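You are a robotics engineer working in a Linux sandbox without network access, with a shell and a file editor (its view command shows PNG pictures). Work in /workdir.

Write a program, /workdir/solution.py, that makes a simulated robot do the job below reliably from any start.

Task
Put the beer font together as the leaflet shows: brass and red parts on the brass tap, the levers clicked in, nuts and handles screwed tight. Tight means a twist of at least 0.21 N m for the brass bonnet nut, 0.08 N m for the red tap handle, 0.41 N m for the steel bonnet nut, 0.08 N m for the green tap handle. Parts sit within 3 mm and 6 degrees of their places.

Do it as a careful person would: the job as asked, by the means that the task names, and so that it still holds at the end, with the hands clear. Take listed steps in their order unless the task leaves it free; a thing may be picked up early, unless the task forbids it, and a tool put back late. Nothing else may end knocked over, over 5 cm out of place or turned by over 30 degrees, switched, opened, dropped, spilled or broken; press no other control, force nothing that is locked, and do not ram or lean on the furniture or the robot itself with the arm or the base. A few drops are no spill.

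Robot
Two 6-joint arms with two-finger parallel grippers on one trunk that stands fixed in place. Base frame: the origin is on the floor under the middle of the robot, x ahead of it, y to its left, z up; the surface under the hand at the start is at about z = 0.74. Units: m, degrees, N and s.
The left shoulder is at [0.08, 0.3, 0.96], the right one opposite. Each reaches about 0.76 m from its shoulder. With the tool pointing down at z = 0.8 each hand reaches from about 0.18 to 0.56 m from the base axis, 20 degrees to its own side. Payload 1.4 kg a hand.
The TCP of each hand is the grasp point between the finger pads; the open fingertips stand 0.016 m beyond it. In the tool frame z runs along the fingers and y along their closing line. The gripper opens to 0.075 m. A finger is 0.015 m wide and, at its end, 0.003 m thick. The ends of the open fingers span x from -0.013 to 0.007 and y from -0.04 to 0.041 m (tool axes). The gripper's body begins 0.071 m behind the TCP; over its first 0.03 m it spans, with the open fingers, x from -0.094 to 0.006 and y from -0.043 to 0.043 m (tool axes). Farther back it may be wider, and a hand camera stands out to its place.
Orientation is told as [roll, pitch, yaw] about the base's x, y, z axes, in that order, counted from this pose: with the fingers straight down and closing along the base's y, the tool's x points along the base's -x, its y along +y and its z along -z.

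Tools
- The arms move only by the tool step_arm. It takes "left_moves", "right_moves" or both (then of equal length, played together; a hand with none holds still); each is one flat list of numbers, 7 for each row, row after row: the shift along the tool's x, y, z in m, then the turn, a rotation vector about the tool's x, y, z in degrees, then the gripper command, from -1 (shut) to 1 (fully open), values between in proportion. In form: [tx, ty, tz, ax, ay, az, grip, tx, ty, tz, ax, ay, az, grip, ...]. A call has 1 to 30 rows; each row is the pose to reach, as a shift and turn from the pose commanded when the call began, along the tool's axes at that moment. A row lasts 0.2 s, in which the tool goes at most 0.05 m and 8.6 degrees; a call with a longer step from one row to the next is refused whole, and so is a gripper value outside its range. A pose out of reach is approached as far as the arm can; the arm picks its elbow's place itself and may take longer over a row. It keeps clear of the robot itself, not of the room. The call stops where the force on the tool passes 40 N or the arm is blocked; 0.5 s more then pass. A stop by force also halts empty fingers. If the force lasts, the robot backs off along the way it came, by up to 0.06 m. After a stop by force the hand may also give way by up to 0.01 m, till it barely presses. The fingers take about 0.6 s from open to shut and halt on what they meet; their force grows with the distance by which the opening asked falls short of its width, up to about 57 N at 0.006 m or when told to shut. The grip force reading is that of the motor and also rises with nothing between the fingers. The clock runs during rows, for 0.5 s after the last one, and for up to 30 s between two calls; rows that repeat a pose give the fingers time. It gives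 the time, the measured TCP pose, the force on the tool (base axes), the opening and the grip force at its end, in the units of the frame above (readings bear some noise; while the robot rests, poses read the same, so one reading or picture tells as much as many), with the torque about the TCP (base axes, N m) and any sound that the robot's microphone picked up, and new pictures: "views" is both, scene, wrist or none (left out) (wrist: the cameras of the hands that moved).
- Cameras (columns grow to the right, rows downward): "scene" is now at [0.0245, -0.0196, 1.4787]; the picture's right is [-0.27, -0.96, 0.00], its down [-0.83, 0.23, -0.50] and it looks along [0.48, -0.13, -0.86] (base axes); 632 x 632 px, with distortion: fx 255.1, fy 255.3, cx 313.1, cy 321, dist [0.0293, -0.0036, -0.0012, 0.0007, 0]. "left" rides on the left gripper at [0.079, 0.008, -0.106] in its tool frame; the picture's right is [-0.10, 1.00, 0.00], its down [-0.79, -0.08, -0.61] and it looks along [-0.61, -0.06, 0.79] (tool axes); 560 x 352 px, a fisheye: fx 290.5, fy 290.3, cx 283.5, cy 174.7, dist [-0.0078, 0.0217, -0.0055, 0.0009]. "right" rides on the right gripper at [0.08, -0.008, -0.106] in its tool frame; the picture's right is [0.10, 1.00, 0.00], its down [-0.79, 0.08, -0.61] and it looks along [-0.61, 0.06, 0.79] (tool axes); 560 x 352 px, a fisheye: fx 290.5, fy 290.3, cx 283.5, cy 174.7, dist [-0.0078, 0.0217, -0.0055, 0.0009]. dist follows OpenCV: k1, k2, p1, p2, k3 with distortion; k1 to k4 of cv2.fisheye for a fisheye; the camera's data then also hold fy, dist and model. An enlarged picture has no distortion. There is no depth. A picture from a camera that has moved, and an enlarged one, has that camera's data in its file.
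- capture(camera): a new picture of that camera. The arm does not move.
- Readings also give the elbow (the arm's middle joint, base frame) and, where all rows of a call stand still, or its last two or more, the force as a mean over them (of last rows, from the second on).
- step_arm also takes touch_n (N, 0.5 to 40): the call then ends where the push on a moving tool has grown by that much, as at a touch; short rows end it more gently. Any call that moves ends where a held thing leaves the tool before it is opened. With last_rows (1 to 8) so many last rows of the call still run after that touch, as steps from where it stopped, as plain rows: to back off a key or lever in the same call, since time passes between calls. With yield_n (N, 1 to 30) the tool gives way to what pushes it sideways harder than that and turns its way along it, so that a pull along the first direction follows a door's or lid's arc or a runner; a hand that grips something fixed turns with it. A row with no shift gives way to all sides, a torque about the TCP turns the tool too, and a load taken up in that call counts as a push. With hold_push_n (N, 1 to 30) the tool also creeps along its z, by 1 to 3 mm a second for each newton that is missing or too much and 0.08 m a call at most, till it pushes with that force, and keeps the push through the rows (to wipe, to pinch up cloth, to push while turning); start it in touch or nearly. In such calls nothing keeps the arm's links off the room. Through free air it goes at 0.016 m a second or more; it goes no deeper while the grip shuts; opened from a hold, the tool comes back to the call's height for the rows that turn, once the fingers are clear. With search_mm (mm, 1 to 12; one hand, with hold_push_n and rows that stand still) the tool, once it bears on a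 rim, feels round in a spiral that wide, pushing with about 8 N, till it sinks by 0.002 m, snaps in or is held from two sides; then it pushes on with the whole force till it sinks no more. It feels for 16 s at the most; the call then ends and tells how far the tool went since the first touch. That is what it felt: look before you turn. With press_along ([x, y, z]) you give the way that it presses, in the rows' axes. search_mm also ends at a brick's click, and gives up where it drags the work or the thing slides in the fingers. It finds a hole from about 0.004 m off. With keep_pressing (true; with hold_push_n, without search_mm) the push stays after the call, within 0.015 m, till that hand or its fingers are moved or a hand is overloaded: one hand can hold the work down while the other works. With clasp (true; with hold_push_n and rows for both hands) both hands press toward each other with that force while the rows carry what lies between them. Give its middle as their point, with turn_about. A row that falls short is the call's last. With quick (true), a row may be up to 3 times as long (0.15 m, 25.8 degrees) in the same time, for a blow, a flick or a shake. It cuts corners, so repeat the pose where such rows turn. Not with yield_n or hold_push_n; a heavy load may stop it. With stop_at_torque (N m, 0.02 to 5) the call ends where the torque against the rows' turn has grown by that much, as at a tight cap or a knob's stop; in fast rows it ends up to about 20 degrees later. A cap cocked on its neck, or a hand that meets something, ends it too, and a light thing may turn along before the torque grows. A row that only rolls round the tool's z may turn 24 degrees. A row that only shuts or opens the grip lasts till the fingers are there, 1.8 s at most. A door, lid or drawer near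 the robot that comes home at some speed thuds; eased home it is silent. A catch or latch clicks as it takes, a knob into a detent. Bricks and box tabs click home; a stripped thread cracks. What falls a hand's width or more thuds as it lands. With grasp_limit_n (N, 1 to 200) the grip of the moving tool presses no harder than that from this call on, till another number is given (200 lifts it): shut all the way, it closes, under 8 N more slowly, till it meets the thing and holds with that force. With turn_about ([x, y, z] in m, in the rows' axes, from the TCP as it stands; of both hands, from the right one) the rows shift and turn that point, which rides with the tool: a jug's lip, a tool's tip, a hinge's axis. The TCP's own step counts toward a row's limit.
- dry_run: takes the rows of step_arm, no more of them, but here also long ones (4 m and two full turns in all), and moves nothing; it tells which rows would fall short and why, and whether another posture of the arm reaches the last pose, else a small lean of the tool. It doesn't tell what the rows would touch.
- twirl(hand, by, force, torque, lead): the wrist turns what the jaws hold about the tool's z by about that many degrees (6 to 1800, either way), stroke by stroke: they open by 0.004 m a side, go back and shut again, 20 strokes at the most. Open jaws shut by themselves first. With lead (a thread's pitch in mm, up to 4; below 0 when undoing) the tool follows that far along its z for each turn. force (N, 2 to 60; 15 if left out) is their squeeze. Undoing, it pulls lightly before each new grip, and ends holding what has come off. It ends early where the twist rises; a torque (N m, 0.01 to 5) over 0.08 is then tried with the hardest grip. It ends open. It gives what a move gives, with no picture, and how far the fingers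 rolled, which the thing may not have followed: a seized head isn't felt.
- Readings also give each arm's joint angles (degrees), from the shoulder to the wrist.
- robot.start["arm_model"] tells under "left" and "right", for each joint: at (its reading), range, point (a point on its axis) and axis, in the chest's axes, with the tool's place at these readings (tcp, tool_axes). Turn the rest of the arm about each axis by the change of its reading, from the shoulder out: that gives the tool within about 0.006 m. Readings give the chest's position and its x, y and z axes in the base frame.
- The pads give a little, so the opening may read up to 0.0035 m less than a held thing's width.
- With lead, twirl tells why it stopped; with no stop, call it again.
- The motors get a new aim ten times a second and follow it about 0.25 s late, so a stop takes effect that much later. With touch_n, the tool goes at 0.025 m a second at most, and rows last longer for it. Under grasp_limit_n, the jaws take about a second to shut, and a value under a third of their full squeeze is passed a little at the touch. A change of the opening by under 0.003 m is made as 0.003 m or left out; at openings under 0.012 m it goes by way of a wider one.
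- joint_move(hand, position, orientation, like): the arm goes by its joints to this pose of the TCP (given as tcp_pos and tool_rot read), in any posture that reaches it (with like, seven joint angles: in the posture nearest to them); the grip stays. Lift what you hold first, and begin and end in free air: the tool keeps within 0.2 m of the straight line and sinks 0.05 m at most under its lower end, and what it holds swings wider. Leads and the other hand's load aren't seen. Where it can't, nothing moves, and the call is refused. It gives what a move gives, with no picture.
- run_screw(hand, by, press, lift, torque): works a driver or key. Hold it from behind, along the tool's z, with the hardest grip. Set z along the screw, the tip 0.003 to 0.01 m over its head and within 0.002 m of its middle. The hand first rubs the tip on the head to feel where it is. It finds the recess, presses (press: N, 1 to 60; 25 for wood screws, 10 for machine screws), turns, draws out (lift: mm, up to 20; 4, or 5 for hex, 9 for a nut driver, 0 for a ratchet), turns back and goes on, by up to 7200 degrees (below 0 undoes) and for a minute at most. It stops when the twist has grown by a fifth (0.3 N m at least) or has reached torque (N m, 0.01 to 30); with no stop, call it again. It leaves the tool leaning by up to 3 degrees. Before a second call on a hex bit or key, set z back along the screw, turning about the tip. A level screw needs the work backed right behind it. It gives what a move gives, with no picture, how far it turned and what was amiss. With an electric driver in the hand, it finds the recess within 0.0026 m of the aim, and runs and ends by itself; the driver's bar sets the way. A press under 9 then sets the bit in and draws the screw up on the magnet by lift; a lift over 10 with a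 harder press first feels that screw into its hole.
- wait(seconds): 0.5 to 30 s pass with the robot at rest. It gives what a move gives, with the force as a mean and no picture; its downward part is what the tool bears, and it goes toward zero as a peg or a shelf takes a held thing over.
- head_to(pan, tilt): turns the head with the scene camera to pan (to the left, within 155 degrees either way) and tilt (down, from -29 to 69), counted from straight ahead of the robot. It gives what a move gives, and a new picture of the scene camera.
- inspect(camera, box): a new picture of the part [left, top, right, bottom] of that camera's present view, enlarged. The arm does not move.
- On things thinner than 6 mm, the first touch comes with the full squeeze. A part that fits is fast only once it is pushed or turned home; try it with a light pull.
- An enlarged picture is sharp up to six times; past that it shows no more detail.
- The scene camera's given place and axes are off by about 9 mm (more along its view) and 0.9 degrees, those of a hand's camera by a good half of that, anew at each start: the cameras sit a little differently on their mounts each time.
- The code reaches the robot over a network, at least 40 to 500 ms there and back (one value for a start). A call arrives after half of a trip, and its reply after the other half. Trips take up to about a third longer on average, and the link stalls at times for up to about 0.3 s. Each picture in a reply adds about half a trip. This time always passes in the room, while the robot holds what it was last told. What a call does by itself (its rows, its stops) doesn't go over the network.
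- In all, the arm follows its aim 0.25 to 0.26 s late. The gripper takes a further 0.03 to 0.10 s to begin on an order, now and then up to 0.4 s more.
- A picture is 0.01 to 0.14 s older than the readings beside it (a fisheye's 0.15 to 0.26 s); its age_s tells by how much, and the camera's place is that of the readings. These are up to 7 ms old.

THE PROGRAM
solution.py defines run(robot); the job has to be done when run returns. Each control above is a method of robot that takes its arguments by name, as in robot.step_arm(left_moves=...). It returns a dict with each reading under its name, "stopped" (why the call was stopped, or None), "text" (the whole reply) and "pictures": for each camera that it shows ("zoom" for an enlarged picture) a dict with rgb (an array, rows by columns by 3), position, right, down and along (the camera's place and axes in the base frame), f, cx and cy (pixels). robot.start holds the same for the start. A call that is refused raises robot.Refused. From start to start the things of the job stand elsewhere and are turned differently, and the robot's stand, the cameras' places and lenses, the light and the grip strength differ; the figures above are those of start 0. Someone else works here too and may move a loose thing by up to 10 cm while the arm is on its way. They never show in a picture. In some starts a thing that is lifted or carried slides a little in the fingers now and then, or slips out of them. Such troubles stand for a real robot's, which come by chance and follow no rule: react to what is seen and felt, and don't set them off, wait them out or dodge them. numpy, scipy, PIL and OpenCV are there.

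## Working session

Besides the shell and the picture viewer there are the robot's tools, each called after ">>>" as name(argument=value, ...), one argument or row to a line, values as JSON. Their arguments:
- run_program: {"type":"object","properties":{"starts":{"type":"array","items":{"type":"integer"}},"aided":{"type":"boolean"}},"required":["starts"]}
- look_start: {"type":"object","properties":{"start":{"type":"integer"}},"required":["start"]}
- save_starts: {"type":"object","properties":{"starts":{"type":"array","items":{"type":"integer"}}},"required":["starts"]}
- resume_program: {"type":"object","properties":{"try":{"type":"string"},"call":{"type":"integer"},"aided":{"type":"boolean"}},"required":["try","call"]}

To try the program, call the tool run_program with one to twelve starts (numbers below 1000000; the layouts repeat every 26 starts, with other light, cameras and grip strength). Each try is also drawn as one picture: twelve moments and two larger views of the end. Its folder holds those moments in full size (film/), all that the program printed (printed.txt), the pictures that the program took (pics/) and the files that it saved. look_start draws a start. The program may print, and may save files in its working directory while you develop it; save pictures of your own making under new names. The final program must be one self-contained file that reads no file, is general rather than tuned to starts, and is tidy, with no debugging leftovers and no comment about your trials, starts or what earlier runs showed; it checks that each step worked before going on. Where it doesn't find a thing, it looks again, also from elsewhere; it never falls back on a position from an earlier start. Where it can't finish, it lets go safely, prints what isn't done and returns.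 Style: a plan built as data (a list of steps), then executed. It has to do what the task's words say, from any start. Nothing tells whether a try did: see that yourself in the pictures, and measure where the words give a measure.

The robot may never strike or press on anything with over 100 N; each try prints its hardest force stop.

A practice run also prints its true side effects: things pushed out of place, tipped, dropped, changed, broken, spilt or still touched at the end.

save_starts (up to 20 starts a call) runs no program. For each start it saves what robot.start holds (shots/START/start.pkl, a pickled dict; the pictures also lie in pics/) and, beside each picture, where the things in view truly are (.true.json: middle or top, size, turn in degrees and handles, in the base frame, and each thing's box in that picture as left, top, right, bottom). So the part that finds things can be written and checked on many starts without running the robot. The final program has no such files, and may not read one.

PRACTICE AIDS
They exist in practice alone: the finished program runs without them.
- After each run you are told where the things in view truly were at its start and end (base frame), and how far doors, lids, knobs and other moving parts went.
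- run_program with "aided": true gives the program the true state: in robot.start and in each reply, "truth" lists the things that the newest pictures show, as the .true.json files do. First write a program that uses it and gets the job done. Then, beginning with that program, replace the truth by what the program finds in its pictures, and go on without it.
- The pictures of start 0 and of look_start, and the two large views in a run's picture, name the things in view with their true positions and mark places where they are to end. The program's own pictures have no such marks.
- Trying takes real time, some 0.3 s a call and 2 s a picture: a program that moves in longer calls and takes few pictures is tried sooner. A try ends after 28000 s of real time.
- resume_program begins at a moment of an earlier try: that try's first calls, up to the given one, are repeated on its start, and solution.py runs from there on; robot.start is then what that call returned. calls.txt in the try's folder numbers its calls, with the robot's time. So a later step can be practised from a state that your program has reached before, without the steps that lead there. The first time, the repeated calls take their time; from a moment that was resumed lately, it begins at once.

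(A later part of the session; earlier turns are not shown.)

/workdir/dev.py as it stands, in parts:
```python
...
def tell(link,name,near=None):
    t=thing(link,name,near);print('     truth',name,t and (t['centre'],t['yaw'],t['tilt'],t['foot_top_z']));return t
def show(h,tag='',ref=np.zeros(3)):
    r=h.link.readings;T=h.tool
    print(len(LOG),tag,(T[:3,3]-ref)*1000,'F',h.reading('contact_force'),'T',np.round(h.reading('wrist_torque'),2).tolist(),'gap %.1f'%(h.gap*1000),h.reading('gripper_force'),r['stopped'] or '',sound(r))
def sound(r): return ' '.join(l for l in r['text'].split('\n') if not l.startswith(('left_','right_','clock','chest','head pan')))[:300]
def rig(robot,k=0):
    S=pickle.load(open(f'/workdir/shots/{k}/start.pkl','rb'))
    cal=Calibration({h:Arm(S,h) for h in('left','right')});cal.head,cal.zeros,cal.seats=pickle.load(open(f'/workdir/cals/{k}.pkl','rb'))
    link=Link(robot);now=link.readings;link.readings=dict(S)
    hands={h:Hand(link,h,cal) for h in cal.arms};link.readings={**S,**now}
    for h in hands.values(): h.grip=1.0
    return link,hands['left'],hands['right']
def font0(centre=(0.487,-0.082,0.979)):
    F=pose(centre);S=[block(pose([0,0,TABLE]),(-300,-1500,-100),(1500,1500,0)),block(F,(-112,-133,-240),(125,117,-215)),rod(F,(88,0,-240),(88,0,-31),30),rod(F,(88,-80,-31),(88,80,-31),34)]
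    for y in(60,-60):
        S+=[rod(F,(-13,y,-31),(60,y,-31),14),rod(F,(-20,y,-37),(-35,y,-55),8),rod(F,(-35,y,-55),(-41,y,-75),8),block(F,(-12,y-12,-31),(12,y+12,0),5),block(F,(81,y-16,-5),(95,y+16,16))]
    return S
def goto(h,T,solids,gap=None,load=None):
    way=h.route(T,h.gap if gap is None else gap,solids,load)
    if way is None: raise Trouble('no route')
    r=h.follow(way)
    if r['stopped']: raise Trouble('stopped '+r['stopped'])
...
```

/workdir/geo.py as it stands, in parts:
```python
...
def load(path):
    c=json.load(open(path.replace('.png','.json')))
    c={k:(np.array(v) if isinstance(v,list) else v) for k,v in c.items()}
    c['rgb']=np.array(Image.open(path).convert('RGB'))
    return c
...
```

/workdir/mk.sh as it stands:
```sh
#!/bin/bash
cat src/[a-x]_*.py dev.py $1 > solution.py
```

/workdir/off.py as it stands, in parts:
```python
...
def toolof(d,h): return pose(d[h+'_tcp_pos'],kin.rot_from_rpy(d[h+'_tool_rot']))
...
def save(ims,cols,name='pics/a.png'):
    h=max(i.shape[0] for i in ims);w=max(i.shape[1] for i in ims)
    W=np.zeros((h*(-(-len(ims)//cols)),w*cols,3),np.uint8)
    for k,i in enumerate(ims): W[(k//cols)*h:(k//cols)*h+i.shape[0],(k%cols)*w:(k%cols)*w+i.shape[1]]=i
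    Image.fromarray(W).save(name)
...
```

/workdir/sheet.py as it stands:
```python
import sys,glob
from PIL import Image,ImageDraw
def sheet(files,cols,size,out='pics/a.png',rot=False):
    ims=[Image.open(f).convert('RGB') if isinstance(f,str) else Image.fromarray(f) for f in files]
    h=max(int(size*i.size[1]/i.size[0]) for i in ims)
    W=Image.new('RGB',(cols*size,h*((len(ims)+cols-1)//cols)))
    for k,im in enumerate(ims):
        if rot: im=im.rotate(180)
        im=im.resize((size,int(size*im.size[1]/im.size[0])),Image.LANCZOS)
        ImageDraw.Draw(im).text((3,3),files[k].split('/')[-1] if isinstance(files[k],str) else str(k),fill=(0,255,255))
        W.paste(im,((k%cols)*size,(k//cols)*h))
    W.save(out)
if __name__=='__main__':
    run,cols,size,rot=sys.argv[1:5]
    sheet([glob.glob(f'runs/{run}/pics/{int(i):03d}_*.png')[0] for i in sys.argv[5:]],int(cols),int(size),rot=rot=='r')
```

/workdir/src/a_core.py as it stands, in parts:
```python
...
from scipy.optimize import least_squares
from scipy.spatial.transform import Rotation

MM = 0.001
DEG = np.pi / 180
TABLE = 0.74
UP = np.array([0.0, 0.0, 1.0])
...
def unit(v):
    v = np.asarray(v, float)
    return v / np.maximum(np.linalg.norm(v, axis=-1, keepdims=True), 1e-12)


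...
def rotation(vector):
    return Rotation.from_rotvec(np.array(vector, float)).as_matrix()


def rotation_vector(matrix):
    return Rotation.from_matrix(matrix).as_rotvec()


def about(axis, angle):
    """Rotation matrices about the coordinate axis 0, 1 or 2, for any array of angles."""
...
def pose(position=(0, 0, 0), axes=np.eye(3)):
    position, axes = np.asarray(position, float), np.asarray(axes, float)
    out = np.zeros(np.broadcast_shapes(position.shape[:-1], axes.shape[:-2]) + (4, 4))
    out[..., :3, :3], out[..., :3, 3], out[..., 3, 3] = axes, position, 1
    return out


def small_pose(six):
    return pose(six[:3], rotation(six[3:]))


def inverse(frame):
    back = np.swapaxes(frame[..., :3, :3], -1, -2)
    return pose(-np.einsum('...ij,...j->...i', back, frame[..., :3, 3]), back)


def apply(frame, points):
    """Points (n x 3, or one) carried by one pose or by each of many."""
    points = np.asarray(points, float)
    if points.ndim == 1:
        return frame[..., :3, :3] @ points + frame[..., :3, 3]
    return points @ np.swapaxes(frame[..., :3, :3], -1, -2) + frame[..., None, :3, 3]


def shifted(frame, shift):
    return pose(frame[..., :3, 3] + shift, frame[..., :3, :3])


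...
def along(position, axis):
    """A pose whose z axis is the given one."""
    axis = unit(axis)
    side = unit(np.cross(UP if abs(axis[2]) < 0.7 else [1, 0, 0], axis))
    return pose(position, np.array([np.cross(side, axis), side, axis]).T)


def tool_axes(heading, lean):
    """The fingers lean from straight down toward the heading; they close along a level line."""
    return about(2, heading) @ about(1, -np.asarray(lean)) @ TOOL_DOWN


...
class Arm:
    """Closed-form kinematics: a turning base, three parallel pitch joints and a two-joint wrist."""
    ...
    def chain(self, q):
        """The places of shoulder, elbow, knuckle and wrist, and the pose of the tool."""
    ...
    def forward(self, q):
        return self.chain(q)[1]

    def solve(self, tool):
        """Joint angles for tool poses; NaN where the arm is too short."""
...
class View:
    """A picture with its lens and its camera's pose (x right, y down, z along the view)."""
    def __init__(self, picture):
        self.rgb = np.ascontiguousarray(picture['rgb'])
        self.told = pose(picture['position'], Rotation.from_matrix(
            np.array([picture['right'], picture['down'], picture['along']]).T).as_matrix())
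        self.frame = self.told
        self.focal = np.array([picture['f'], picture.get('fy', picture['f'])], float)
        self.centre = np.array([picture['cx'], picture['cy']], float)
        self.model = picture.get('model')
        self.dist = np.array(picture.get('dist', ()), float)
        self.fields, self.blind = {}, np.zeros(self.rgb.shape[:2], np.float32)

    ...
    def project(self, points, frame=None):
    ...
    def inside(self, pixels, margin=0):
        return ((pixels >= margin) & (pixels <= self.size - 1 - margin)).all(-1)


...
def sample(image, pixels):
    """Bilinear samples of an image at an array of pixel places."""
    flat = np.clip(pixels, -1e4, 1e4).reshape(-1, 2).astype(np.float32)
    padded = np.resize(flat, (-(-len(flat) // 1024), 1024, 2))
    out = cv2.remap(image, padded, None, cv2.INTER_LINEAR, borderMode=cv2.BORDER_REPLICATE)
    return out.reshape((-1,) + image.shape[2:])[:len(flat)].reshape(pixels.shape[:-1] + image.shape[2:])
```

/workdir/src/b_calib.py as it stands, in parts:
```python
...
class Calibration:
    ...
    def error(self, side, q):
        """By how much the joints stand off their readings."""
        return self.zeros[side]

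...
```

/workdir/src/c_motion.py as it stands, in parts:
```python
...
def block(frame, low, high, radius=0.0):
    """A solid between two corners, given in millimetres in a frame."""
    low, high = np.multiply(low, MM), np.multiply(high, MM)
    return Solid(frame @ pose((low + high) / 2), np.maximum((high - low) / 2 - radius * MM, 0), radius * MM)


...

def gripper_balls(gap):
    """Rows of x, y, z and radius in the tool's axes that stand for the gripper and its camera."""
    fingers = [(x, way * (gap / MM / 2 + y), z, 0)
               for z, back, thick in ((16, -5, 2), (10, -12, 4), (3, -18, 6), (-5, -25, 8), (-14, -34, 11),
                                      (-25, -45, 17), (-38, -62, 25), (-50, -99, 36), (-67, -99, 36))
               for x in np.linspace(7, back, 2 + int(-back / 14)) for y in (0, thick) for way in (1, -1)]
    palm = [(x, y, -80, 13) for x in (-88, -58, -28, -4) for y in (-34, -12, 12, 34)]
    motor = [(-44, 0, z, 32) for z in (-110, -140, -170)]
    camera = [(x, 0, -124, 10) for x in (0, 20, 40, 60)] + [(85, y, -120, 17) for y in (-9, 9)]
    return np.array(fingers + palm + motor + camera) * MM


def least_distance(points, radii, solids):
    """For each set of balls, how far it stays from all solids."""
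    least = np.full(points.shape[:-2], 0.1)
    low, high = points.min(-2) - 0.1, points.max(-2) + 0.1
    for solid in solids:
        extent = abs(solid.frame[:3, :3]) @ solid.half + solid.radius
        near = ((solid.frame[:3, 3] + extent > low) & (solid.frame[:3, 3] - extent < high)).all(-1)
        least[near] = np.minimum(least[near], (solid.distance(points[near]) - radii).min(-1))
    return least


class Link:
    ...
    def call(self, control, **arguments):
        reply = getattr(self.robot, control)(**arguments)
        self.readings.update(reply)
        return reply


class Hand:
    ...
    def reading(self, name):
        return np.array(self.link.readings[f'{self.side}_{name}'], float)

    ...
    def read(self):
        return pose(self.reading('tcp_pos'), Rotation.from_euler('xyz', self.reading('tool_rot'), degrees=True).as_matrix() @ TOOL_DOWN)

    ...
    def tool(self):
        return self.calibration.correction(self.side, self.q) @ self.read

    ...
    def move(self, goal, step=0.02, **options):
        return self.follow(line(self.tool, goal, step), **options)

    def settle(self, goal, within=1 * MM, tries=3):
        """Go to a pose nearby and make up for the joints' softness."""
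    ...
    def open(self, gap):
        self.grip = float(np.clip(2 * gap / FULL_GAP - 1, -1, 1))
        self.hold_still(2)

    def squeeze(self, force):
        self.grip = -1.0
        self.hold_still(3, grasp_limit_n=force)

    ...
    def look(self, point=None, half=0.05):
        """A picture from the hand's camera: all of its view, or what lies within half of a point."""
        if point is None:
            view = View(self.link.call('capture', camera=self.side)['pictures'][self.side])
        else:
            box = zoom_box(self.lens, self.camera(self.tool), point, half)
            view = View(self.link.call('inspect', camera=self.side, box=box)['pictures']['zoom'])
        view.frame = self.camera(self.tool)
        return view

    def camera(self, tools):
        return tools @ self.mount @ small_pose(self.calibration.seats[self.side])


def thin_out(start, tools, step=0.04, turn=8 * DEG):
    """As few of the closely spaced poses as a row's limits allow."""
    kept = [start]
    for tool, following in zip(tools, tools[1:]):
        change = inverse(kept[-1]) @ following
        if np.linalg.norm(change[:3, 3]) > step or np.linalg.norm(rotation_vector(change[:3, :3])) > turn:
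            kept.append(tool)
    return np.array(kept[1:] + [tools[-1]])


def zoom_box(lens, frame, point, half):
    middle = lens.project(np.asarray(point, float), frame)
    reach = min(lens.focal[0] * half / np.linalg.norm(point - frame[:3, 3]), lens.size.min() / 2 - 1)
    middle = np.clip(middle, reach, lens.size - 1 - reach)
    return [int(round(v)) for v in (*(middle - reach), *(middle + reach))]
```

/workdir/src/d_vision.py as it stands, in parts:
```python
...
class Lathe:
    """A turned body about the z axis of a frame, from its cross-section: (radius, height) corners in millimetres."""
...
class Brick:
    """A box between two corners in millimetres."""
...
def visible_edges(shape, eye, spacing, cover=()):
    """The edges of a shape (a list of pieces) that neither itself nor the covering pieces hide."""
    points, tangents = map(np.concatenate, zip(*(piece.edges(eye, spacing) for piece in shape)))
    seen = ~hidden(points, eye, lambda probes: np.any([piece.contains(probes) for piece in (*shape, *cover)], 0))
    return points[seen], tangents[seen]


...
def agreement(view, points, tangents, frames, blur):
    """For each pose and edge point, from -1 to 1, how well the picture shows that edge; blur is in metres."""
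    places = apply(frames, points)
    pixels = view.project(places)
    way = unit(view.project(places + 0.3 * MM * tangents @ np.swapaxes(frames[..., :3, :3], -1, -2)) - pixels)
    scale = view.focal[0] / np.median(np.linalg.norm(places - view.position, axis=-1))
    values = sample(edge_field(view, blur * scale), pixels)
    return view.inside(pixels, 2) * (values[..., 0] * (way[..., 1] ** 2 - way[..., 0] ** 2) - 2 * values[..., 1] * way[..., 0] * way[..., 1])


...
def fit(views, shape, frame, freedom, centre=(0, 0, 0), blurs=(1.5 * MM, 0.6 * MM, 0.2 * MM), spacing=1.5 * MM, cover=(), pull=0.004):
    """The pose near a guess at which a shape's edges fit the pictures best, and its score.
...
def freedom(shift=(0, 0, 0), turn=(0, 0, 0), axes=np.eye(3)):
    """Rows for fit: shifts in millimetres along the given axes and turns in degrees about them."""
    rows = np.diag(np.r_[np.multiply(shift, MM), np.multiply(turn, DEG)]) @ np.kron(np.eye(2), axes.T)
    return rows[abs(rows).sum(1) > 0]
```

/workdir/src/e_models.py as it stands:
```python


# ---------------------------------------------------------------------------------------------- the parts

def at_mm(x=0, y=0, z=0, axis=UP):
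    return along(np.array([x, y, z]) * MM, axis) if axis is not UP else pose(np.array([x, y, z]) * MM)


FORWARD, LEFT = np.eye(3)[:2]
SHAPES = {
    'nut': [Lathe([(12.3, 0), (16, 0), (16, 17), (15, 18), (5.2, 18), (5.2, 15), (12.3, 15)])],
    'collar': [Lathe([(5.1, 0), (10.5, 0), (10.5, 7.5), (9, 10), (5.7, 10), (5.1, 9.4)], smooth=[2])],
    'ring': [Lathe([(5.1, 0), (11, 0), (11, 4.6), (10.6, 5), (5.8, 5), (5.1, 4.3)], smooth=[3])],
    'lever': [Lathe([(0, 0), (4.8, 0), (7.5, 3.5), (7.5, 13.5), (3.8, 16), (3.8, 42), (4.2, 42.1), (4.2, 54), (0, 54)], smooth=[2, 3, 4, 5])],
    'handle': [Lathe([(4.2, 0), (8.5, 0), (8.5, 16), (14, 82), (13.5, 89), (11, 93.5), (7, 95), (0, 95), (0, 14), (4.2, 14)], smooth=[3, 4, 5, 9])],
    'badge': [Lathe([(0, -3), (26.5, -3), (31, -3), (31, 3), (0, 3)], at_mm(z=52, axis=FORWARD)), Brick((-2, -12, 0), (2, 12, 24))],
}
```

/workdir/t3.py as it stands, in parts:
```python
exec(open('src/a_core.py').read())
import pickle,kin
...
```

View /workdir/pics/a.png

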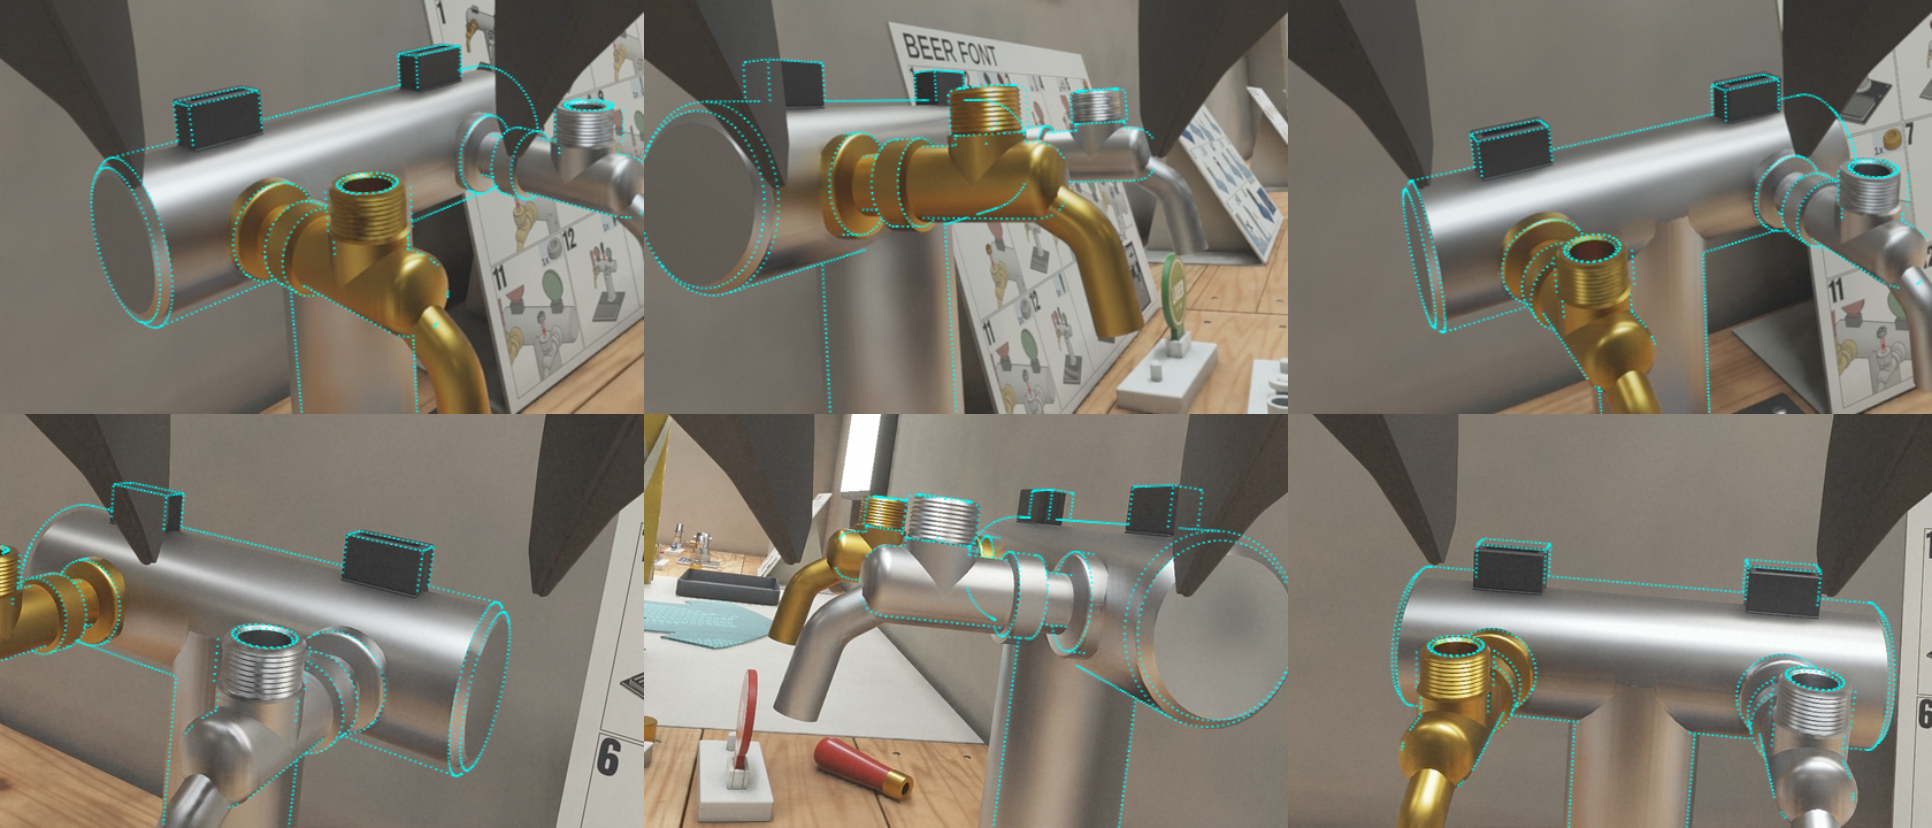

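```bash
cd /workdir && python3 - <<'E'
s=open('src/a_core.py').read()
s=s.replace("self.fields, self.blind = {}, np.zeros(self.rgb.shape[:2], np.float32)","self.fields, self.screens = {}, []")
s=s.replace("from scipy.spatial.transform","from scipy.spatial import ConvexHull\nfrom scipy.spatial.transform")
open('src/a_core.py','w').write(s)
s=open('src/d_vision.py').read()
s=s.replace("""            pixels = view.project(places)
            seen = view.inside(pixels, 4) & (sample(view.blind, pixels) == 0)
""","""            seen = view.inside(view.project(places), 4) & ~screened(view.screens, places, view.position)
""")
open('src/d_vision.py','w').write(s)
s=open('src/c_motion.py').read()
s=s.replace('''def gripper_balls(gap):
    """Rows of x, y, z and radius in the tool's axes that stand for the gripper and its camera."""
    fingers = [(x, way * (gap / MM / 2 + y), z, 0)
               for z, back, thick in ((16, -5, 2), (10, -12, 4), (3, -18, 6), (-5, -25, 8), (-14, -34, 11),
                                      (-25, -45, 17), (-38, -62, 25), (-50, -99, 36), (-67, -99, 36))
               for x in np.linspace(7, back, 2 + int(-back / 14)) for y in (0, thick) for way in (1, -1)]
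''','''FINGER = ((16, -5, 2), (10, -12, 4), (3, -18, 6), (-5, -25, 8), (-14, -34, 11), (-25, -45, 17), (-38, -62, 25), (-50, -99, 36), (-67, -99, 36))


def finger(gap, way, cuts=FINGER):
    """Points in millimetres on one finger, from cuts across it: z, the x of its slanted edge, and its thickness."""
    return [(x, way * (gap / MM / 2 + y), z, 0) for z, back, thick in cuts for x in np.linspace(7, back, 2 + int(-back / 14)) for y in (0, thick)]


def gripper_balls(gap):
    """Rows of x, y, z and radius in the tool's axes that stand for the gripper and its camera."""
    fingers = finger(gap, 1) + finger(gap, -1)
''')
s=s.replace('''def least_distance(''','''def screen(balls, margin=0.7 * MM):
    """The faces of the convex hull around some balls, as something that blocks a camera's view."""
    points = balls[:, None, :3] + (balls[:, None, 3:] + margin) * unit(list(itertools.product((-1, 1), repeat=3))) * 1.3
    return ConvexHull(points.reshape(-1, 3)).equations


def screened(screens, points, eye):
    blocked = np.zeros(len(points), bool)
    for faces in screens:
        there, here = points @ faces[:, :3].T + faces[:, 3], faces[:, :3] @ eye + faces[:, 3]
        share = there / (there - here + 1e-12)
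        entry, leave = np.where(there > here, share, 0).max(1), np.where(there < here, share, 1).min(1)
        blocked |= (np.maximum(entry, 0) < np.minimum(leave, 1)) & (here > 0).any()
    return blocked


def least_distance(''')
s=s.replace('''    def camera(self, tools):''','''    def screens(self, tool):
        """Fingers, palm, wrist and arm as things that block a camera's view."""
        pieces = [finger(self.gap, way, cuts) for way in (1, -1) for cuts in (FINGER[:6], FINGER[5:])]
        pieces += [[(x, y, z, 0) for x in (-99, 7) for y in (-46, 46) for z in (-67, -92)], [(-44, 0, z, 32) for z in (-110, -190)]]
        pieces = [np.c_[apply(tool, piece[:, :3]), piece[:, 3]] for piece in (np.array(piece) * MM for piece in pieces)]
        joints = np.c_[self.arm.chain(self.q + self.calibration.error(self.side, self.q))[0], [0.045] * 4]
        return [screen(piece) for piece in pieces + [joints[k:k + 2] for k in range(3)]]

    def camera(self, tools):''')
s=s.replace("        view.frame = self.camera(self.tool)\n","        view.frame, view.screens = self.camera(self.tool), self.screens(self.tool)[:5]\n")
s=s.replace('''def thin_out(''','''class Head:
    """The scene camera, turned to the bench once and left there."""

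    def __init__(self, link, calibration):
        self.link, self.calibration = link, calibration
        self.lens = View(link.call('head_to', pan=0, tilt=60)['pictures']['scene'])

    @property
    def frame(self):
        return self.lens.told @ small_pose(self.calibration.head)

    def look(self, point, half):
        view = View(self.link.call('inspect', camera='scene', box=zoom_box(self.lens, self.frame, point, half))['pictures']['zoom'])
        view.frame = self.frame
        return view


def thin_out(''')
open('src/c_motion.py','w').write(s)
s=open('src/e_models.py').read()
s+='''NECK = Lathe([(7.8, -31), (12.8, -31), (12.8, -15), (11.7, -15), (11.7, -1), (10.8, 0), (9, 0), (7.8, -1)], smooth=[0, 1, 3, 4])
SOCKET = Brick((-6, -15.5, -17), (6, 15.5, 0))
'''
open('src/e_models.py','w').write(s)
E
cat >> dev.py <<'E'
def lying(c,yaw,tilt,h):
    a=np.array([np.cos(yaw*DEG)*np.sin(tilt*DEG),np.sin(yaw*DEG)*np.sin(tilt*DEG),np.cos(tilt*DEG)]);return along(np.array(c)-a*h*MM,a)
def across(v,p): return along(p,p-v.position)[:3,:3]
def dump(name,ims):
    from PIL import Image
    Image.fromarray(np.concatenate(ims,1)).save(name+'.png')
def draw2(v,items,size=520):
    im=(255*(v.rgb/255.)**0.75).astype(np.uint8)
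    for (shape,frame),c in zip(items,((0,255,255),(255,0,255),(255,255,0))):
        p,t=visible_edges(shape,apply(inverse(frame),v.position),1.5*MM);p=apply(frame,p);p=p[~screened(v.screens,p,v.position)]
        for u in v.project(p): cv2.circle(im,tuple(int(x) for x in np.round(u*16)),10,c,-1,cv2.LINE_AA,4)
    if im.shape[0]==560: im=im[::-1,::-1]
    return cv2.resize(im,(size,size),interpolation=cv2.INTER_AREA)
def bench0():
    return font0()+[block(pose([0.437,0.181,0.74],about(2,5*DEG)),(-25,-40,0),(25,100,30)),block(pose([0.437,0.181,0.74],about(2,5*DEG)),(-5,-31,0),(5,31,100)),block(pose([0.334,0.182,0.74],about(2,-10*DEG)),(-25,-78,0),(25,78,16)),
      block(pose([0.524,-0.444,0.74],about(2,-2*DEG)),(-25,-40,0),(25,100,30)),block(pose([0.524,-0.444,0.74],about(2,-2*DEG)),(-5,-31,0),(5,31,100)),block(pose([0.432,-0.369,0.74],about(2,4*DEG)),(-25,-78,0),(25,78,16))]
def observe(h,head,target,TF,shape,held,name,centre,half=0.04):
    """returns pose of the held part relative to where the target is modelled"""
    mid=(TF[:3,3]+apply(h.tool@held,centre))/2
    a=h.look(mid,half);F,s=fit([a],target,TF,freedom((4,4,0),axes=across(a,TF[:3,3])),blurs=(2*MM,0.8*MM,0.25*MM),pull=0.002)
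    d=TF[:3,3]-F[:3,3];tool=shifted(h.tool,d);a.frame=shifted(a.frame,d);a.screens=h.screens(tool)[:5]
    b=head.look(mid,0.06);b.screens=h.screens(tool)
    G,s2=fit([b],target,TF,freedom((2,2,0),axes=across(b,TF[:3,3])),blurs=(1*MM,0.4*MM));b.frame=shifted(b.frame,TF[:3,3]-G[:3,3])
    P,s3=fit([a,b],shape,tool@held,freedom((2,2,2),(2,2,0)),centre,blurs=(1.2*MM,0.5*MM,0.2*MM),pull=0.002)
    print(name,'hand shift',d*1000,'head shift',(TF-G)[:3,3]*1000,'scores %.2f %.2f %.2f'%(s,s2,s3),'part',apply(inverse(TF),P[:3,3])*1000,'axis deg',P[:3,2]/DEG*[1,1,0])
    dump(name,[draw2(v,[(target,TF),(shape,P)]) for v in(a,b)])
    return P
E
cat > e6.py <<'E'
def main(robot):
    link,L,R=rig(robot);S=bench0();h=R
    link.call('joint_move',hand='left',position=[0.25,0.55,1.0],orientation=[0,0,50]);head=Head(link,L.calibration)
    P=lying([0.3386,-0.4735,0.746],-37,94,27)
    c=apply(P,[0,0,0.038]);A=tool_axes(-37*DEG,0);G=pose(c-A@[0,0,0.0125],A)
    h.open(0.03);goto(h,shifted(G,UP*0.03),S);h.settle(shifted(G,UP*0.03))
    v=h.look(apply(P,[0,0,0.027]),0.04);P,s=fit([v],SHAPES['lever'],P,freedom((3,3,0),(0,0,3)),(0,0,0.027));print(apply(P,[0,0,0.027])*1000,s)
    c=apply(P,[0,0,0.038]);G=pose([c[0],c[1],TABLE+0.016],A)
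    h.settle(shifted(G,UP*0.012));show(h,'above',G[:3,3])
    h.move(shifted(G,-UP*0.008),step=0.002,touch_n=4);show(h,'touch',G[:3,3])
    h.move(shifted(h.tool,UP*0.001));show(h,'back',G[:3,3])
    h.squeeze(30);show(h,'grip',G[:3,3]);held=inverse(h.tool)@P
    v=h.look(apply(P,[0,0,0.027]),0.04);dump('grip',[draw2(v,[(SHAPES['lever'],P)])]);tell(link,'steel tap lever')
    h.move(shifted(h.tool,UP*0.06));show(h,'lift')
    N=pose([0.485,-0.143,0.98]);T=pose(N[:3,3]+[0,0,0.008+0.038],tool_axes(45*DEG,90*DEG))@pose([0,0,-0.0125])
    goto(h,shifted(T,UP*0.02),S);h.settle(T);show(h,'over',N[:3,3]);link.call('wait',seconds=0.5)
    for k in range(3):
        P=observe(h,head,[NECK],N,SHAPES['lever'],held,f'obs{k}',(0,0,0.01));tell(link,'steel tap lever')
        h.move(shifted(h.tool,N[:3,3]+[0,0,0.005]-P[:3,3]));show(h,'moved',N[:3,3])
E
./mk.sh e6.py
```

```text
(no output)
```

>>> run_program(
  starts=[0],
  aided=true,
)

```text
start 0: the program ran to its end; ended at 31 s after 27 calls; force stops 0; side effects: bf steel lever is still touched; picture: runs/012_start0/film.png
truly, at the start (base frame, m): white bearing ring middle [0.328, 0.184, 0.767], turned 79.0 degrees; brass collar middle [0.313, 0.025, 0.745], turned 40.0 degrees; red beer badge middle [0.432, 0.171, 0.797], turned -86.0 degrees; white bearing ring middle [0.42, -0.368, 0.767], turned 93.0 degrees; steel collar middle [0.272, -0.469, 0.745], turned -36.0 degrees; green beer badge middle [0.509, -0.449, 0.797], turned -93.0 degrees; brass tap lever middle [0.538, 0.062, 0.746], turned 10.0 degrees; brass bonnet nut middle [0.346, 0.3, 0.749], turned -43.0 degrees; red tap handle middle [0.535, 0.22, 0.752], turned 13.0 degrees; steel tap lever middle [0.326, -0.475, 0.746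], turned -112.0 degrees; steel bonnet nut middle [0.305, -0.027, 0.749], turned -13.0 degrees; green tap handle middle [0.355, -0.199, 0.752], turned -176.0 degrees; steel parts holder middle [0.42, -0.373, 0.757], turned -87.0 degrees; red badge holder middle [0.43, 0.2, 0.755], turned -86.0 degrees; brass parts holder middle [0.327, 0.179, 0.757], turned -101.0 degrees; green badge holder middle [0.511, -0.419, 0.755], turned -93.0 degrees
truly, at the end (base frame, m): white bearing ring middle [0.328, 0.184, 0.767], turned 79.0 degrees; brass collar middle [0.313, 0.025, 0.745], turned 40.0 degrees; red beer badge middle [0.432, 0.171, 0.797], turned -86.0 degrees; white bearing ring middle [0.42, -0.368, 0.767], turned 93.0 degrees; steel collar middle [0.272, -0.469, 0.745], turned -36.0 degrees; green beer badge middle [0.509, -0.449, 0.797], turned -93.0 degrees; brass tap lever middle [0.538, 0.062, 0.746], turned 10.0 degrees; brass bonnet nut middle [0.346, 0.3, 0.749], turned -43.0 degrees; red tap handle middle [0.535, 0.22, 0.752], turned 13.0 degrees; steel tap lever middle [0.48, -0.151, 1.008], turned -120.0 degrees; steel bonnet nut middle [0.305, -0.027, 0.749], turned -13.0 degrees; green tap handle middle [0.355, -0.199, 0.752], turned -176.0 degrees; folded teal t-shirt middle [0.207, 0.601, 0.79], turned -90.0 degrees; folded teal t-shirt middle [0.206, 0.596, 0.77], turned -89.0 degrees; folded teal t-shirt middle [0.211, 0.602, 0.75], turned -91.0 degrees; steel parts holder middle [0.42, -0.373, 0.757], turned -87.0 degrees
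[ 339.2 -474.   746. ] 0.36939319247391356
8 above [ 0.9 -0.3 12.2] F [-1.1  1.   0.2] T [0.02, -0.04, 0.01] gap 30.0 0.1  right joints allow a turn about the tool's z of: [110.0, -130.0]
9 touch [ 0.7  1.3 -0.9] F [-0.1 -0.2  1.6] T [-0.04, 0.0, 0.0] gap 30.0 0.1 stopped in row 10 (right hand): the force on the tool changed by as much as was asked; the commanded pose now lies on the row's line, as far along as the tool got right joints allow a turn about the tool's z of: [110.0, -130.0] stopped in row 10 (right hand): the force on the tool changed by as much as was asked; the commanded pose now lies on the row's line, as far along as the tool got
10 back [ 0.7  1.2 -0.8] F [-0.9  0.9  1.5] T [-0.03, 0.0, -0.03] gap 30.0 0.0  right joints allow a turn about the tool's z of: [110.0, -130.0]
11 grip [ 1.1  1.1 -0.4] F [ 0.  -0.5  0.7] T [-0.01, 0.01, -0.02] gap 7.7 43.8  right joints allow a turn about the tool's z of: [110.0, -130.0]
     truth steel tap lever ([0.326, -0.475, 0.746], -114.0, 94, [0.735, 0.757])
13 lift [ 349.8 -479.6  813.3] F [-0.1 -0.3 -2. ] T [0.01, -0.01, -0.03] gap 7.7 43.9  right joints allow a turn about the tool's z of: [110.0, -130.0]
17 over [-8.8 -8.8 45.7] F [-0.4  0.5 -0.3] T [-0.01, 0.01, 0.04] gap 7.7 43.9  right joints allow a turn about the tool's z of: [110.0, -110.0]
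obs0 hand shift [-3.9  2.8  2. ] head shift [ 0.2  2.7 -0.6] scores 0.27 0.49 0.47 part [-5.4  0.4 11.7] axis deg [0.9 4.  0. ]
     truth steel tap lever ([0.474, -0.15, 1.014], -120.0, 4, [0.986, 1.042])
21 moved [-3.2 -9.  38.6] F [-0.7 -0.4 -0.8] T [0.01, 0.05, -0.01] gap 7.7 43.6  right joints allow a turn about the tool's z of: [110.0, -110.0]
obs1 hand shift [-4.6  3.3  1.4] head shift [ 0.3  2.8 -0.6] scores 0.36 0.46 0.44 part [-0.8  0.9  4.1] axis deg [2.1 3.8 0. ]
     truth steel tap lever ([0.479, -0.15, 1.007], -120.0, 5, [0.979, 1.034])
24 moved [ -2.2 -10.6  39.6] F [-0.1 -0.1  0. ] T [-0.01, 0.0, 0.0] gap 7.7 43.4  right joints allow a turn about the tool's z of: [110.0, -110.0]
obs2 hand shift [-4.3  2.9  1.5] head shift [ 0.3  2.8 -0.6] scores 0.33 0.48 0.45 part [ 0.7 -0.5  5.3] axis deg [1.9 3.8 0. ]
     truth steel tap lever ([0.48, -0.151, 1.008], -120.0, 4, [0.98, 1.036])
27 moved [ -2.4 -10.1  39.7] F [-0.4  0.7  0.1] T [0.02, 0.01, -0.04] gap 7.7 43.6  right joints allow a turn about the tool's z of: [110.0, -110.0]
```

```bash
cd /workdir && python3 - <<'E'
from PIL import Image
import numpy as np
a=[np.array(Image.open(f'runs/012_start0/{n}.png')) for n in('grip','obs2')]
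Image.fromarray(np.concatenate(a,1)).save('pics/a.png')
E
```

```text
(no output)
```

View /workdir/pics/a.png

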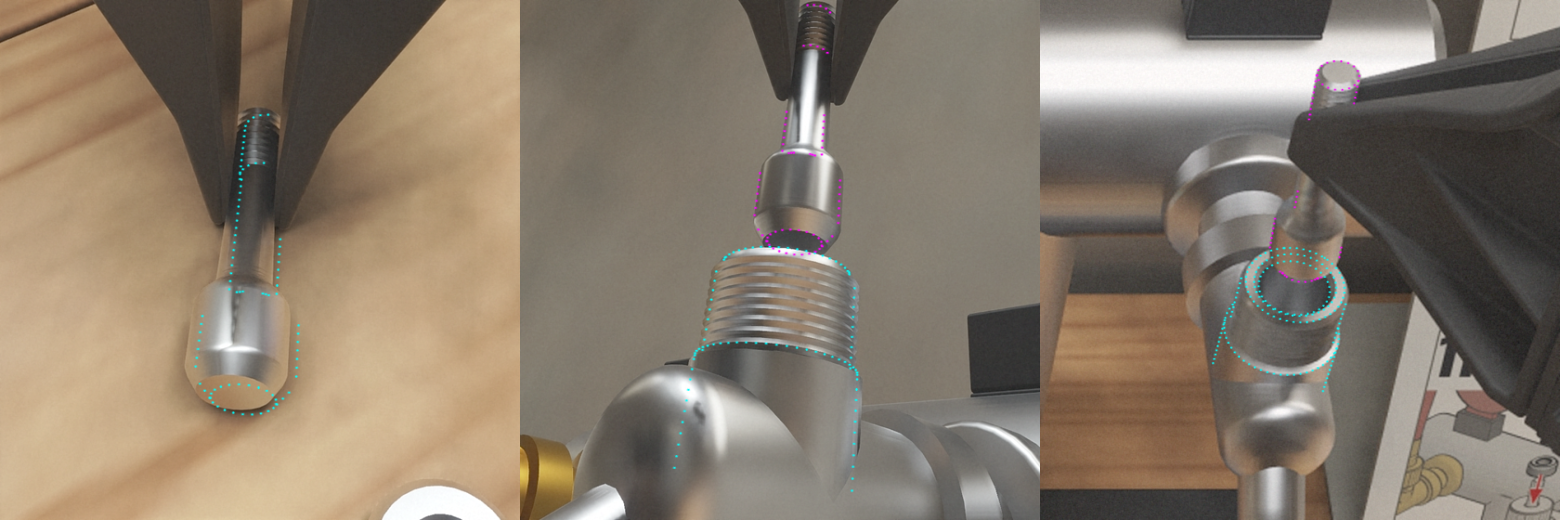

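```bash
cd /workdir && sed -i "s/def sound(r): .*/def sound(r): return ' '.join(l for l in r['text'].split('\\\\n') if not l.startswith(('left_','right_','clock','chest','head pan','left joints','right joints','stopped in')))[:300]/; s/r\['stopped'\] or '',sound/(r['stopped'] or '')[:90],sound/" dev.py && cat > e7.py <<'E'
def main(robot):
    link,L,R=rig(robot);S=bench0();h=R;h.grip=-1
    N=pose([0.485,-0.143,0.98]);head=Head(link,L.calibration)
    for k in range(12):
        r=h.move(shifted(h.tool,-UP*0.0025),step=0.002);show(h,'down',N[:3,3]);tell(link,'steel tap lever')
        if h.reading('contact_force')[2]>30: break
    print(r.keys());print(r['text'])
    h.open(0.03);show(h,'open',N[:3,3]);tell(link,'steel tap lever')
    h.move(h.tool@pose([0,0,-0.03]));link.call('wait',seconds=0.5);a=h.look(N[:3,3]+[0,0,0.015],0.04);b=head.look(N[:3,3],0.06);tell(link,'steel tap lever')
    dump('o',[draw2(v,[]) for v in(a,b)])
E
./mk.sh e7.py
```

```text
(no output)
```

>>> resume_program(
  try="012_start0",
  call=27,
  aided=true,
)

```text
start 0: the program ran to its end; ended at 48 s after 18 calls; force stops 0; side effects: none; picture: runs/013_start0/film.png
truly, at the start (base frame, m): white bearing ring middle [0.328, 0.184, 0.767], turned 79.0 degrees; brass collar middle [0.313, 0.025, 0.745], turned 40.0 degrees; red beer badge middle [0.432, 0.171, 0.797], turned -86.0 degrees; white bearing ring middle [0.42, -0.368, 0.767], turned 93.0 degrees; steel collar middle [0.272, -0.469, 0.745], turned -36.0 degrees; green beer badge middle [0.509, -0.449, 0.797], turned -93.0 degrees; brass tap lever middle [0.538, 0.062, 0.746], turned 10.0 degrees; brass bonnet nut middle [0.346, 0.3, 0.749], turned -43.0 degrees; red tap handle middle [0.535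, 0.22, 0.752], turned 13.0 degrees; steel tap lever middle [0.326, -0.475, 0.746], turned -112.0 degrees; steel bonnet nut middle [0.305, -0.027, 0.749], turned -13.0 degrees; green tap handle middle [0.355, -0.199, 0.752], turned -176.0 degrees; steel parts holder middle [0.42, -0.373, 0.757], turned -87.0 degrees; red badge holder middle [0.43, 0.2, 0.755], turned -86.0 degrees; brass parts holder middle [0.327, 0.179, 0.757], turned -101.0 degrees; green badge holder middle [0.511, -0.419, 0.755], turned -93.0 degrees
truly, at the end (base frame, m): white bearing ring middle [0.328, 0.184, 0.767], turned 79.0 degrees; brass collar middle [0.313, 0.025, 0.745], turned 40.0 degrees; red beer badge middle [0.432, 0.171, 0.797], turned -86.0 degrees; white bearing ring middle [0.42, -0.368, 0.767], turned 93.0 degrees; steel collar middle [0.272, -0.469, 0.745], turned -36.0 degrees; green beer badge middle [0.509, -0.449, 0.797], turned -93.0 degrees; brass tap lever middle [0.538, 0.062, 0.746], turned 10.0 degrees; brass bonnet nut middle [0.346, 0.3, 0.749], turned -43.0 degrees; red tap handle middle [0.535, 0.22, 0.752], turned 13.0 degrees; steel tap lever middle [0.478, -0.152, 0.986], turned -125.0 degrees; steel bonnet nut middle [0.305, -0.027, 0.749], turned -13.0 degrees; green tap handle middle [0.355, -0.199, 0.752], turned -176.0 degrees; folded teal t-shirt middle [0.207, 0.601, 0.79], turned -90.0 degrees; folded teal t-shirt middle [0.206, 0.596, 0.77], turned -89.0 degrees; folded teal t-shirt middle [0.211, 0.602, 0.75], turned -91.0 degrees; steel parts holder middle [0.42, -0.373, 0.757], turned -87.0 degrees
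15, 1.0], -120.0, 4, [0.972, 1.027])
8 down [-2.7 -8.1 30.1] F [-4.1 -0.3  3.9] T [-0.08, 0.13, -0.02] gap 7.7 43.6  
     truth steel tap lever ([0.48, -0.15, 1.0], -120.0, 5, [0.972, 1.027])
9 down [-3.5 -8.  29.9] F [-1.7  0.   3. ] T [0.01, 0.08, 0.01] gap 7.7 43.5  
     truth steel tap lever ([0.48, -0.15, 1.0], -120.0, 4, [0.972, 1.027])
10 down [-3.6 -7.9 29.5] F [-3.1 -1.5  3.2] T [-0.03, 0.07, -0.03] gap 7.7 44.0  
     truth steel tap lever ([0.48, -0.15, 1.0], -120.0, 4, [0.972, 1.027])
11 down [-3.1 -7.9 29. ] F [-4.1 -1.7  5.4] T [-0.03, 0.14, 0.01] gap 7.7 44.0  
     truth steel tap lever ([0.48, -0.15, 0.999], -120.0, 5, [0.972, 1.027])
12 down [-3.4 -8.3 19.1] F [1.  0.2 0.1] T [0.02, -0.05, 0.08] gap 7.7 43.9  
     truth steel tap lever ([0.479, -0.15, 0.988], -120.0, 7, [0.96, 1.016])
13 down [-2.8 -8.6 17.3] F [-1.3 -0.9  2. ] T [-0.01, 0.02, 0.04] gap 7.7 43.5  
     truth steel tap lever ([0.479, -0.15, 0.987], -120.0, 7, [0.959, 1.014])
dict_keys(['stopped', 'text', 'clock', 'left_tcp_pos', 'left_tool_rot', 'left_contact_force', 'left_wrist_torque', 'left_finger_gap', 'left_gripper_force', 'left_joint angles', 'left_elbow', 'right_tcp_pos', 'right_tool_rot', 'right_contact_force', 'right_wrist_torque', 'right_finger_gap', 'right_gripper_force', 'right_joint angles', 'right_elbow', "right joints allow a turn about the tool's z of", 'chest position', 'chest axes', 'head pan, tilt', 'truth', 'pictures'])
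clock: 44.0
left_tcp_pos: [0.2496, 0.5512, 0.9998]
left_tool_rot: [0.4, -0.3, 50.1]
left_contact_force: [0.7, 0.6, -0.2]
left_wrist_torque: [0.0, -0.03, 0.01]
left_finger_gap: 0.0749
left_gripper_force: 0.0
left_joint angles: [-52.4, 19.3, 0.0, 77.5, 83.0, 90.4, -2.3]
left_elbow: [0.1249, 0.3851, 1.2089]
right_tcp_pos: [0.4817, -0.1581, 0.9862]
right_tool_rot: [53.2, -88.0, -7.9]
right_contact_force: [-1.3, -0.9, 2.0]
right_wrist_torque: [-0.01, 0.02, 0.04]
right_finger_gap: 0.0077
right_gripper_force: 43.5
right_joint angles: [4.4, 9.1, 0.0, 141.9, -59.4, 49.0, 0.6]
right_elbow: [0.122, -0.295, 1.221]
right joints allow a turn about the tool's z of: [110.0, -110.0]
chest position: [0.0, -0.0001, 0.96]
chest axes: [[1.0, 0.0, 0.0001], [0.0, 1.0, 0.0], [-0.0001, 0.0, 1.0]]
head pan, tilt: [-0.1, 60.1]
14 open [-3.3 -8.6 13.9] F [-0.4  0.5  0.6] T [0.02, 0.0, -0.01] gap 29.8 0.1  
     truth steel tap lever ([0.478, -0.152, 0.986], -125.0, 0, [0.959, 1.013])
     truth steel tap lever ([0.478, -0.152, 0.986], -125.0, 0, [0.959, 1.013])
```

```bash
cd /workdir && head -14 runs/013_start0/printed.txt; cat runs/013_start0/calls.txt | tail -22 | tr '\n' ';'
```

```text
2 down [-3.  -9.7 38.1] F [ 0.  -1.  -1.2] T [0.0, 0.0, 0.02] gap 7.7 43.8  
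     truth steel tap lever ([0.48, -0.151, 1.006], -120.0, 4, [0.979, 1.034])
3 down [-2.6 -9.4 34.8] F [0.2 0.4 0.2] T [-0.01, 0.04, 0.0] gap 7.7 43.7  
     truth steel tap lever ([0.48, -0.151, 1.003], -120.0, 4, [0.976, 1.031])
4 down [-3.1 -9.4 32.6] F [ 0.7  0.1 -0.3] T [-0.02, -0.01, 0.0] gap 7.7 43.8  
     truth steel tap lever ([0.48, -0.151, 1.001], -120.0, 4, [0.973, 1.029])
5 down [-3.  -9.2 30.9] F [-1.7 -0.6  0.9] T [-0.02, 0.04, 0.0] gap 7.7 43.5  
     truth steel tap lever ([0.48, -0.151, 1.0], -120.0, 4, [0.972, 1.027])
6 down [-2.8 -8.2 30.6] F [-3.2 -2.6  2.8] T [-0.03, 0.12, -0.02] gap 7.7 43.4  
     truth steel tap lever ([0.48, -0.151, 1.0], -120.0, 4, [0.972, 1.027])
7 down [-2.9 -8.2 30.5] F [-3.4 -1.6  2.8] T [-0.03, 0.13, -0.03] gap 7.7 44.2  
     truth steel tap lever ([0.48, -0.15, 1.0], -120.0, 4, [0.972, 1.027])
8 down [-2.7 -8.1 30.1] F [-4.1 -0.3  3.9] T [-0.08, 0.13, -0.02] gap 7.7 43.6  
     truth steel tap lever ([0.48, -0.15, 1.0], -120.0, 5, [0.972, 1.027])
24 28.5 s step_arm;25 28.6 s inspect;26 28.9 s inspect;27 30.5 s step_arm;28 31.6 s head_to;29 32.7 s step_arm;30 33.7 s step_arm;31 34.8 s step_arm;32 35.8 s step_arm;33 36.8 s step_arm;34 37.8 s step_arm;35 38.9 s step_arm;36 39.9 s step_arm;37 40.9 s step_arm;38 42.0 s step_arm;39 43.0 s step_arm;40 44.0 s step_arm;41 45.3 s step_arm;42 46.3 s step_arm;43 47.4 s wait;44 47.6 s inspect;45 47.8 s inspect;
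```

View /workdir/runs/013_start0/o.png

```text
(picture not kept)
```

```bash
cd /workdir && cat > t9.py <<'E'
from off import *
S=pickle.load(open('shots/0/start.pkl','rb'));A=Arm(S,'right')
L=pickle.load(open('runs/013_start0/log.pkl','rb'))
def jac(q):
    T=A.forward(q);J=[]
    for k in range(6):
        d=np.zeros(6);d[k]=1e-5;U=A.forward(q+d);J.append(np.r_[U[:3,3]-T[:3,3],rotation_vector(U[:3,:3]@T[:3,:3].T)]/1e-5)
    return np.array(J).T
C=toolof(L[0],'right');X=[];Y=[]
for d in L[1:14]:
    r=np.array(d['args']['right_moves'][-7:]);C=C@pose(r[:3],rotation(r[3:6]*DEG))
    q=A.solve(toolof(d,'right'));tau=jac(q).T@np.r_[d['right_contact_force'],d['right_wrist_torque']]
    X.append(q-A.solve(C));Y.append(tau);print(X[-1]/DEG,tau)
X=np.array(X);Y=np.array(Y);print([np.polyfit(X[:,k],Y[:,k],1)[0].round(1) for k in range(6)])
E
python3 t9.py
```

```text
[ 0.08 -0.31  0.05  0.25  0.18  0.02] [-0.4   0.49  0.49  0.24  0.1  -0.03]
[ 0.09 -0.15 -0.1   0.44  0.09  0.01] [ 0.14 -0.03 -0.09 -0.01 -0.02  0.03]
[ 0.1  -0.31 -0.01  0.52  0.1   0.01] [-0.06  0.14 -0.05  0.01  0.07 -0.04]
[ 0.1  -0.3  -0.07  0.36 -0.    0.01] [-0.01 -0.4   0.08 -0.04 -0.13  0.05]
[ 0.19 -0.19 -0.04 -0.53 -0.11  0.08] [-0.66 -1.16 -0.2  -0.25 -0.07  0.09]
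[ 0.11 -0.46 -0.25 -0.24 -0.39  0.08] [-0.22 -1.16 -0.16 -0.24 -0.2   0.13]
[ 0.02 -0.36 -0.22 -1.13 -0.68  0.14] [ 0.44 -1.63 -0.43 -0.43 -0.44  0.16]
[ 0.06 -0.65 -0.01 -1.58 -0.63  0.16] [ 0.25 -1.22 -0.68 -0.43 -0.22  0.12]
[ 0.07 -0.78  0.02 -1.99 -0.62  0.25] [-0.22 -1.37 -0.42 -0.42 -0.17  0.08]
[ 0.02 -0.58  0.01 -2.91 -0.77  0.32] [-0.12 -2.24 -0.94 -0.75 -0.3   0.16]
[ 0.11 -0.39 -0.   -1.19 -0.29  0.36] [ 0.02 -0.06 -0.32 -0.12  0.01 -0.05]
[ 0.13 -0.49 -0.11 -0.97 -0.07  0.35] [-0.16 -0.84 -0.4  -0.31 -0.09  0.02]
[ 0.18 -0.03  0.26 -1.62  0.07  0.38] [ 0.26 -0.26 -0.14 -0.1  -0.1   0.04]
[np.float64(-133.5), np.float64(126.3), np.float64(14.2), np.float64(11.4), np.float64(20.6), np.float64(1.9)]
```

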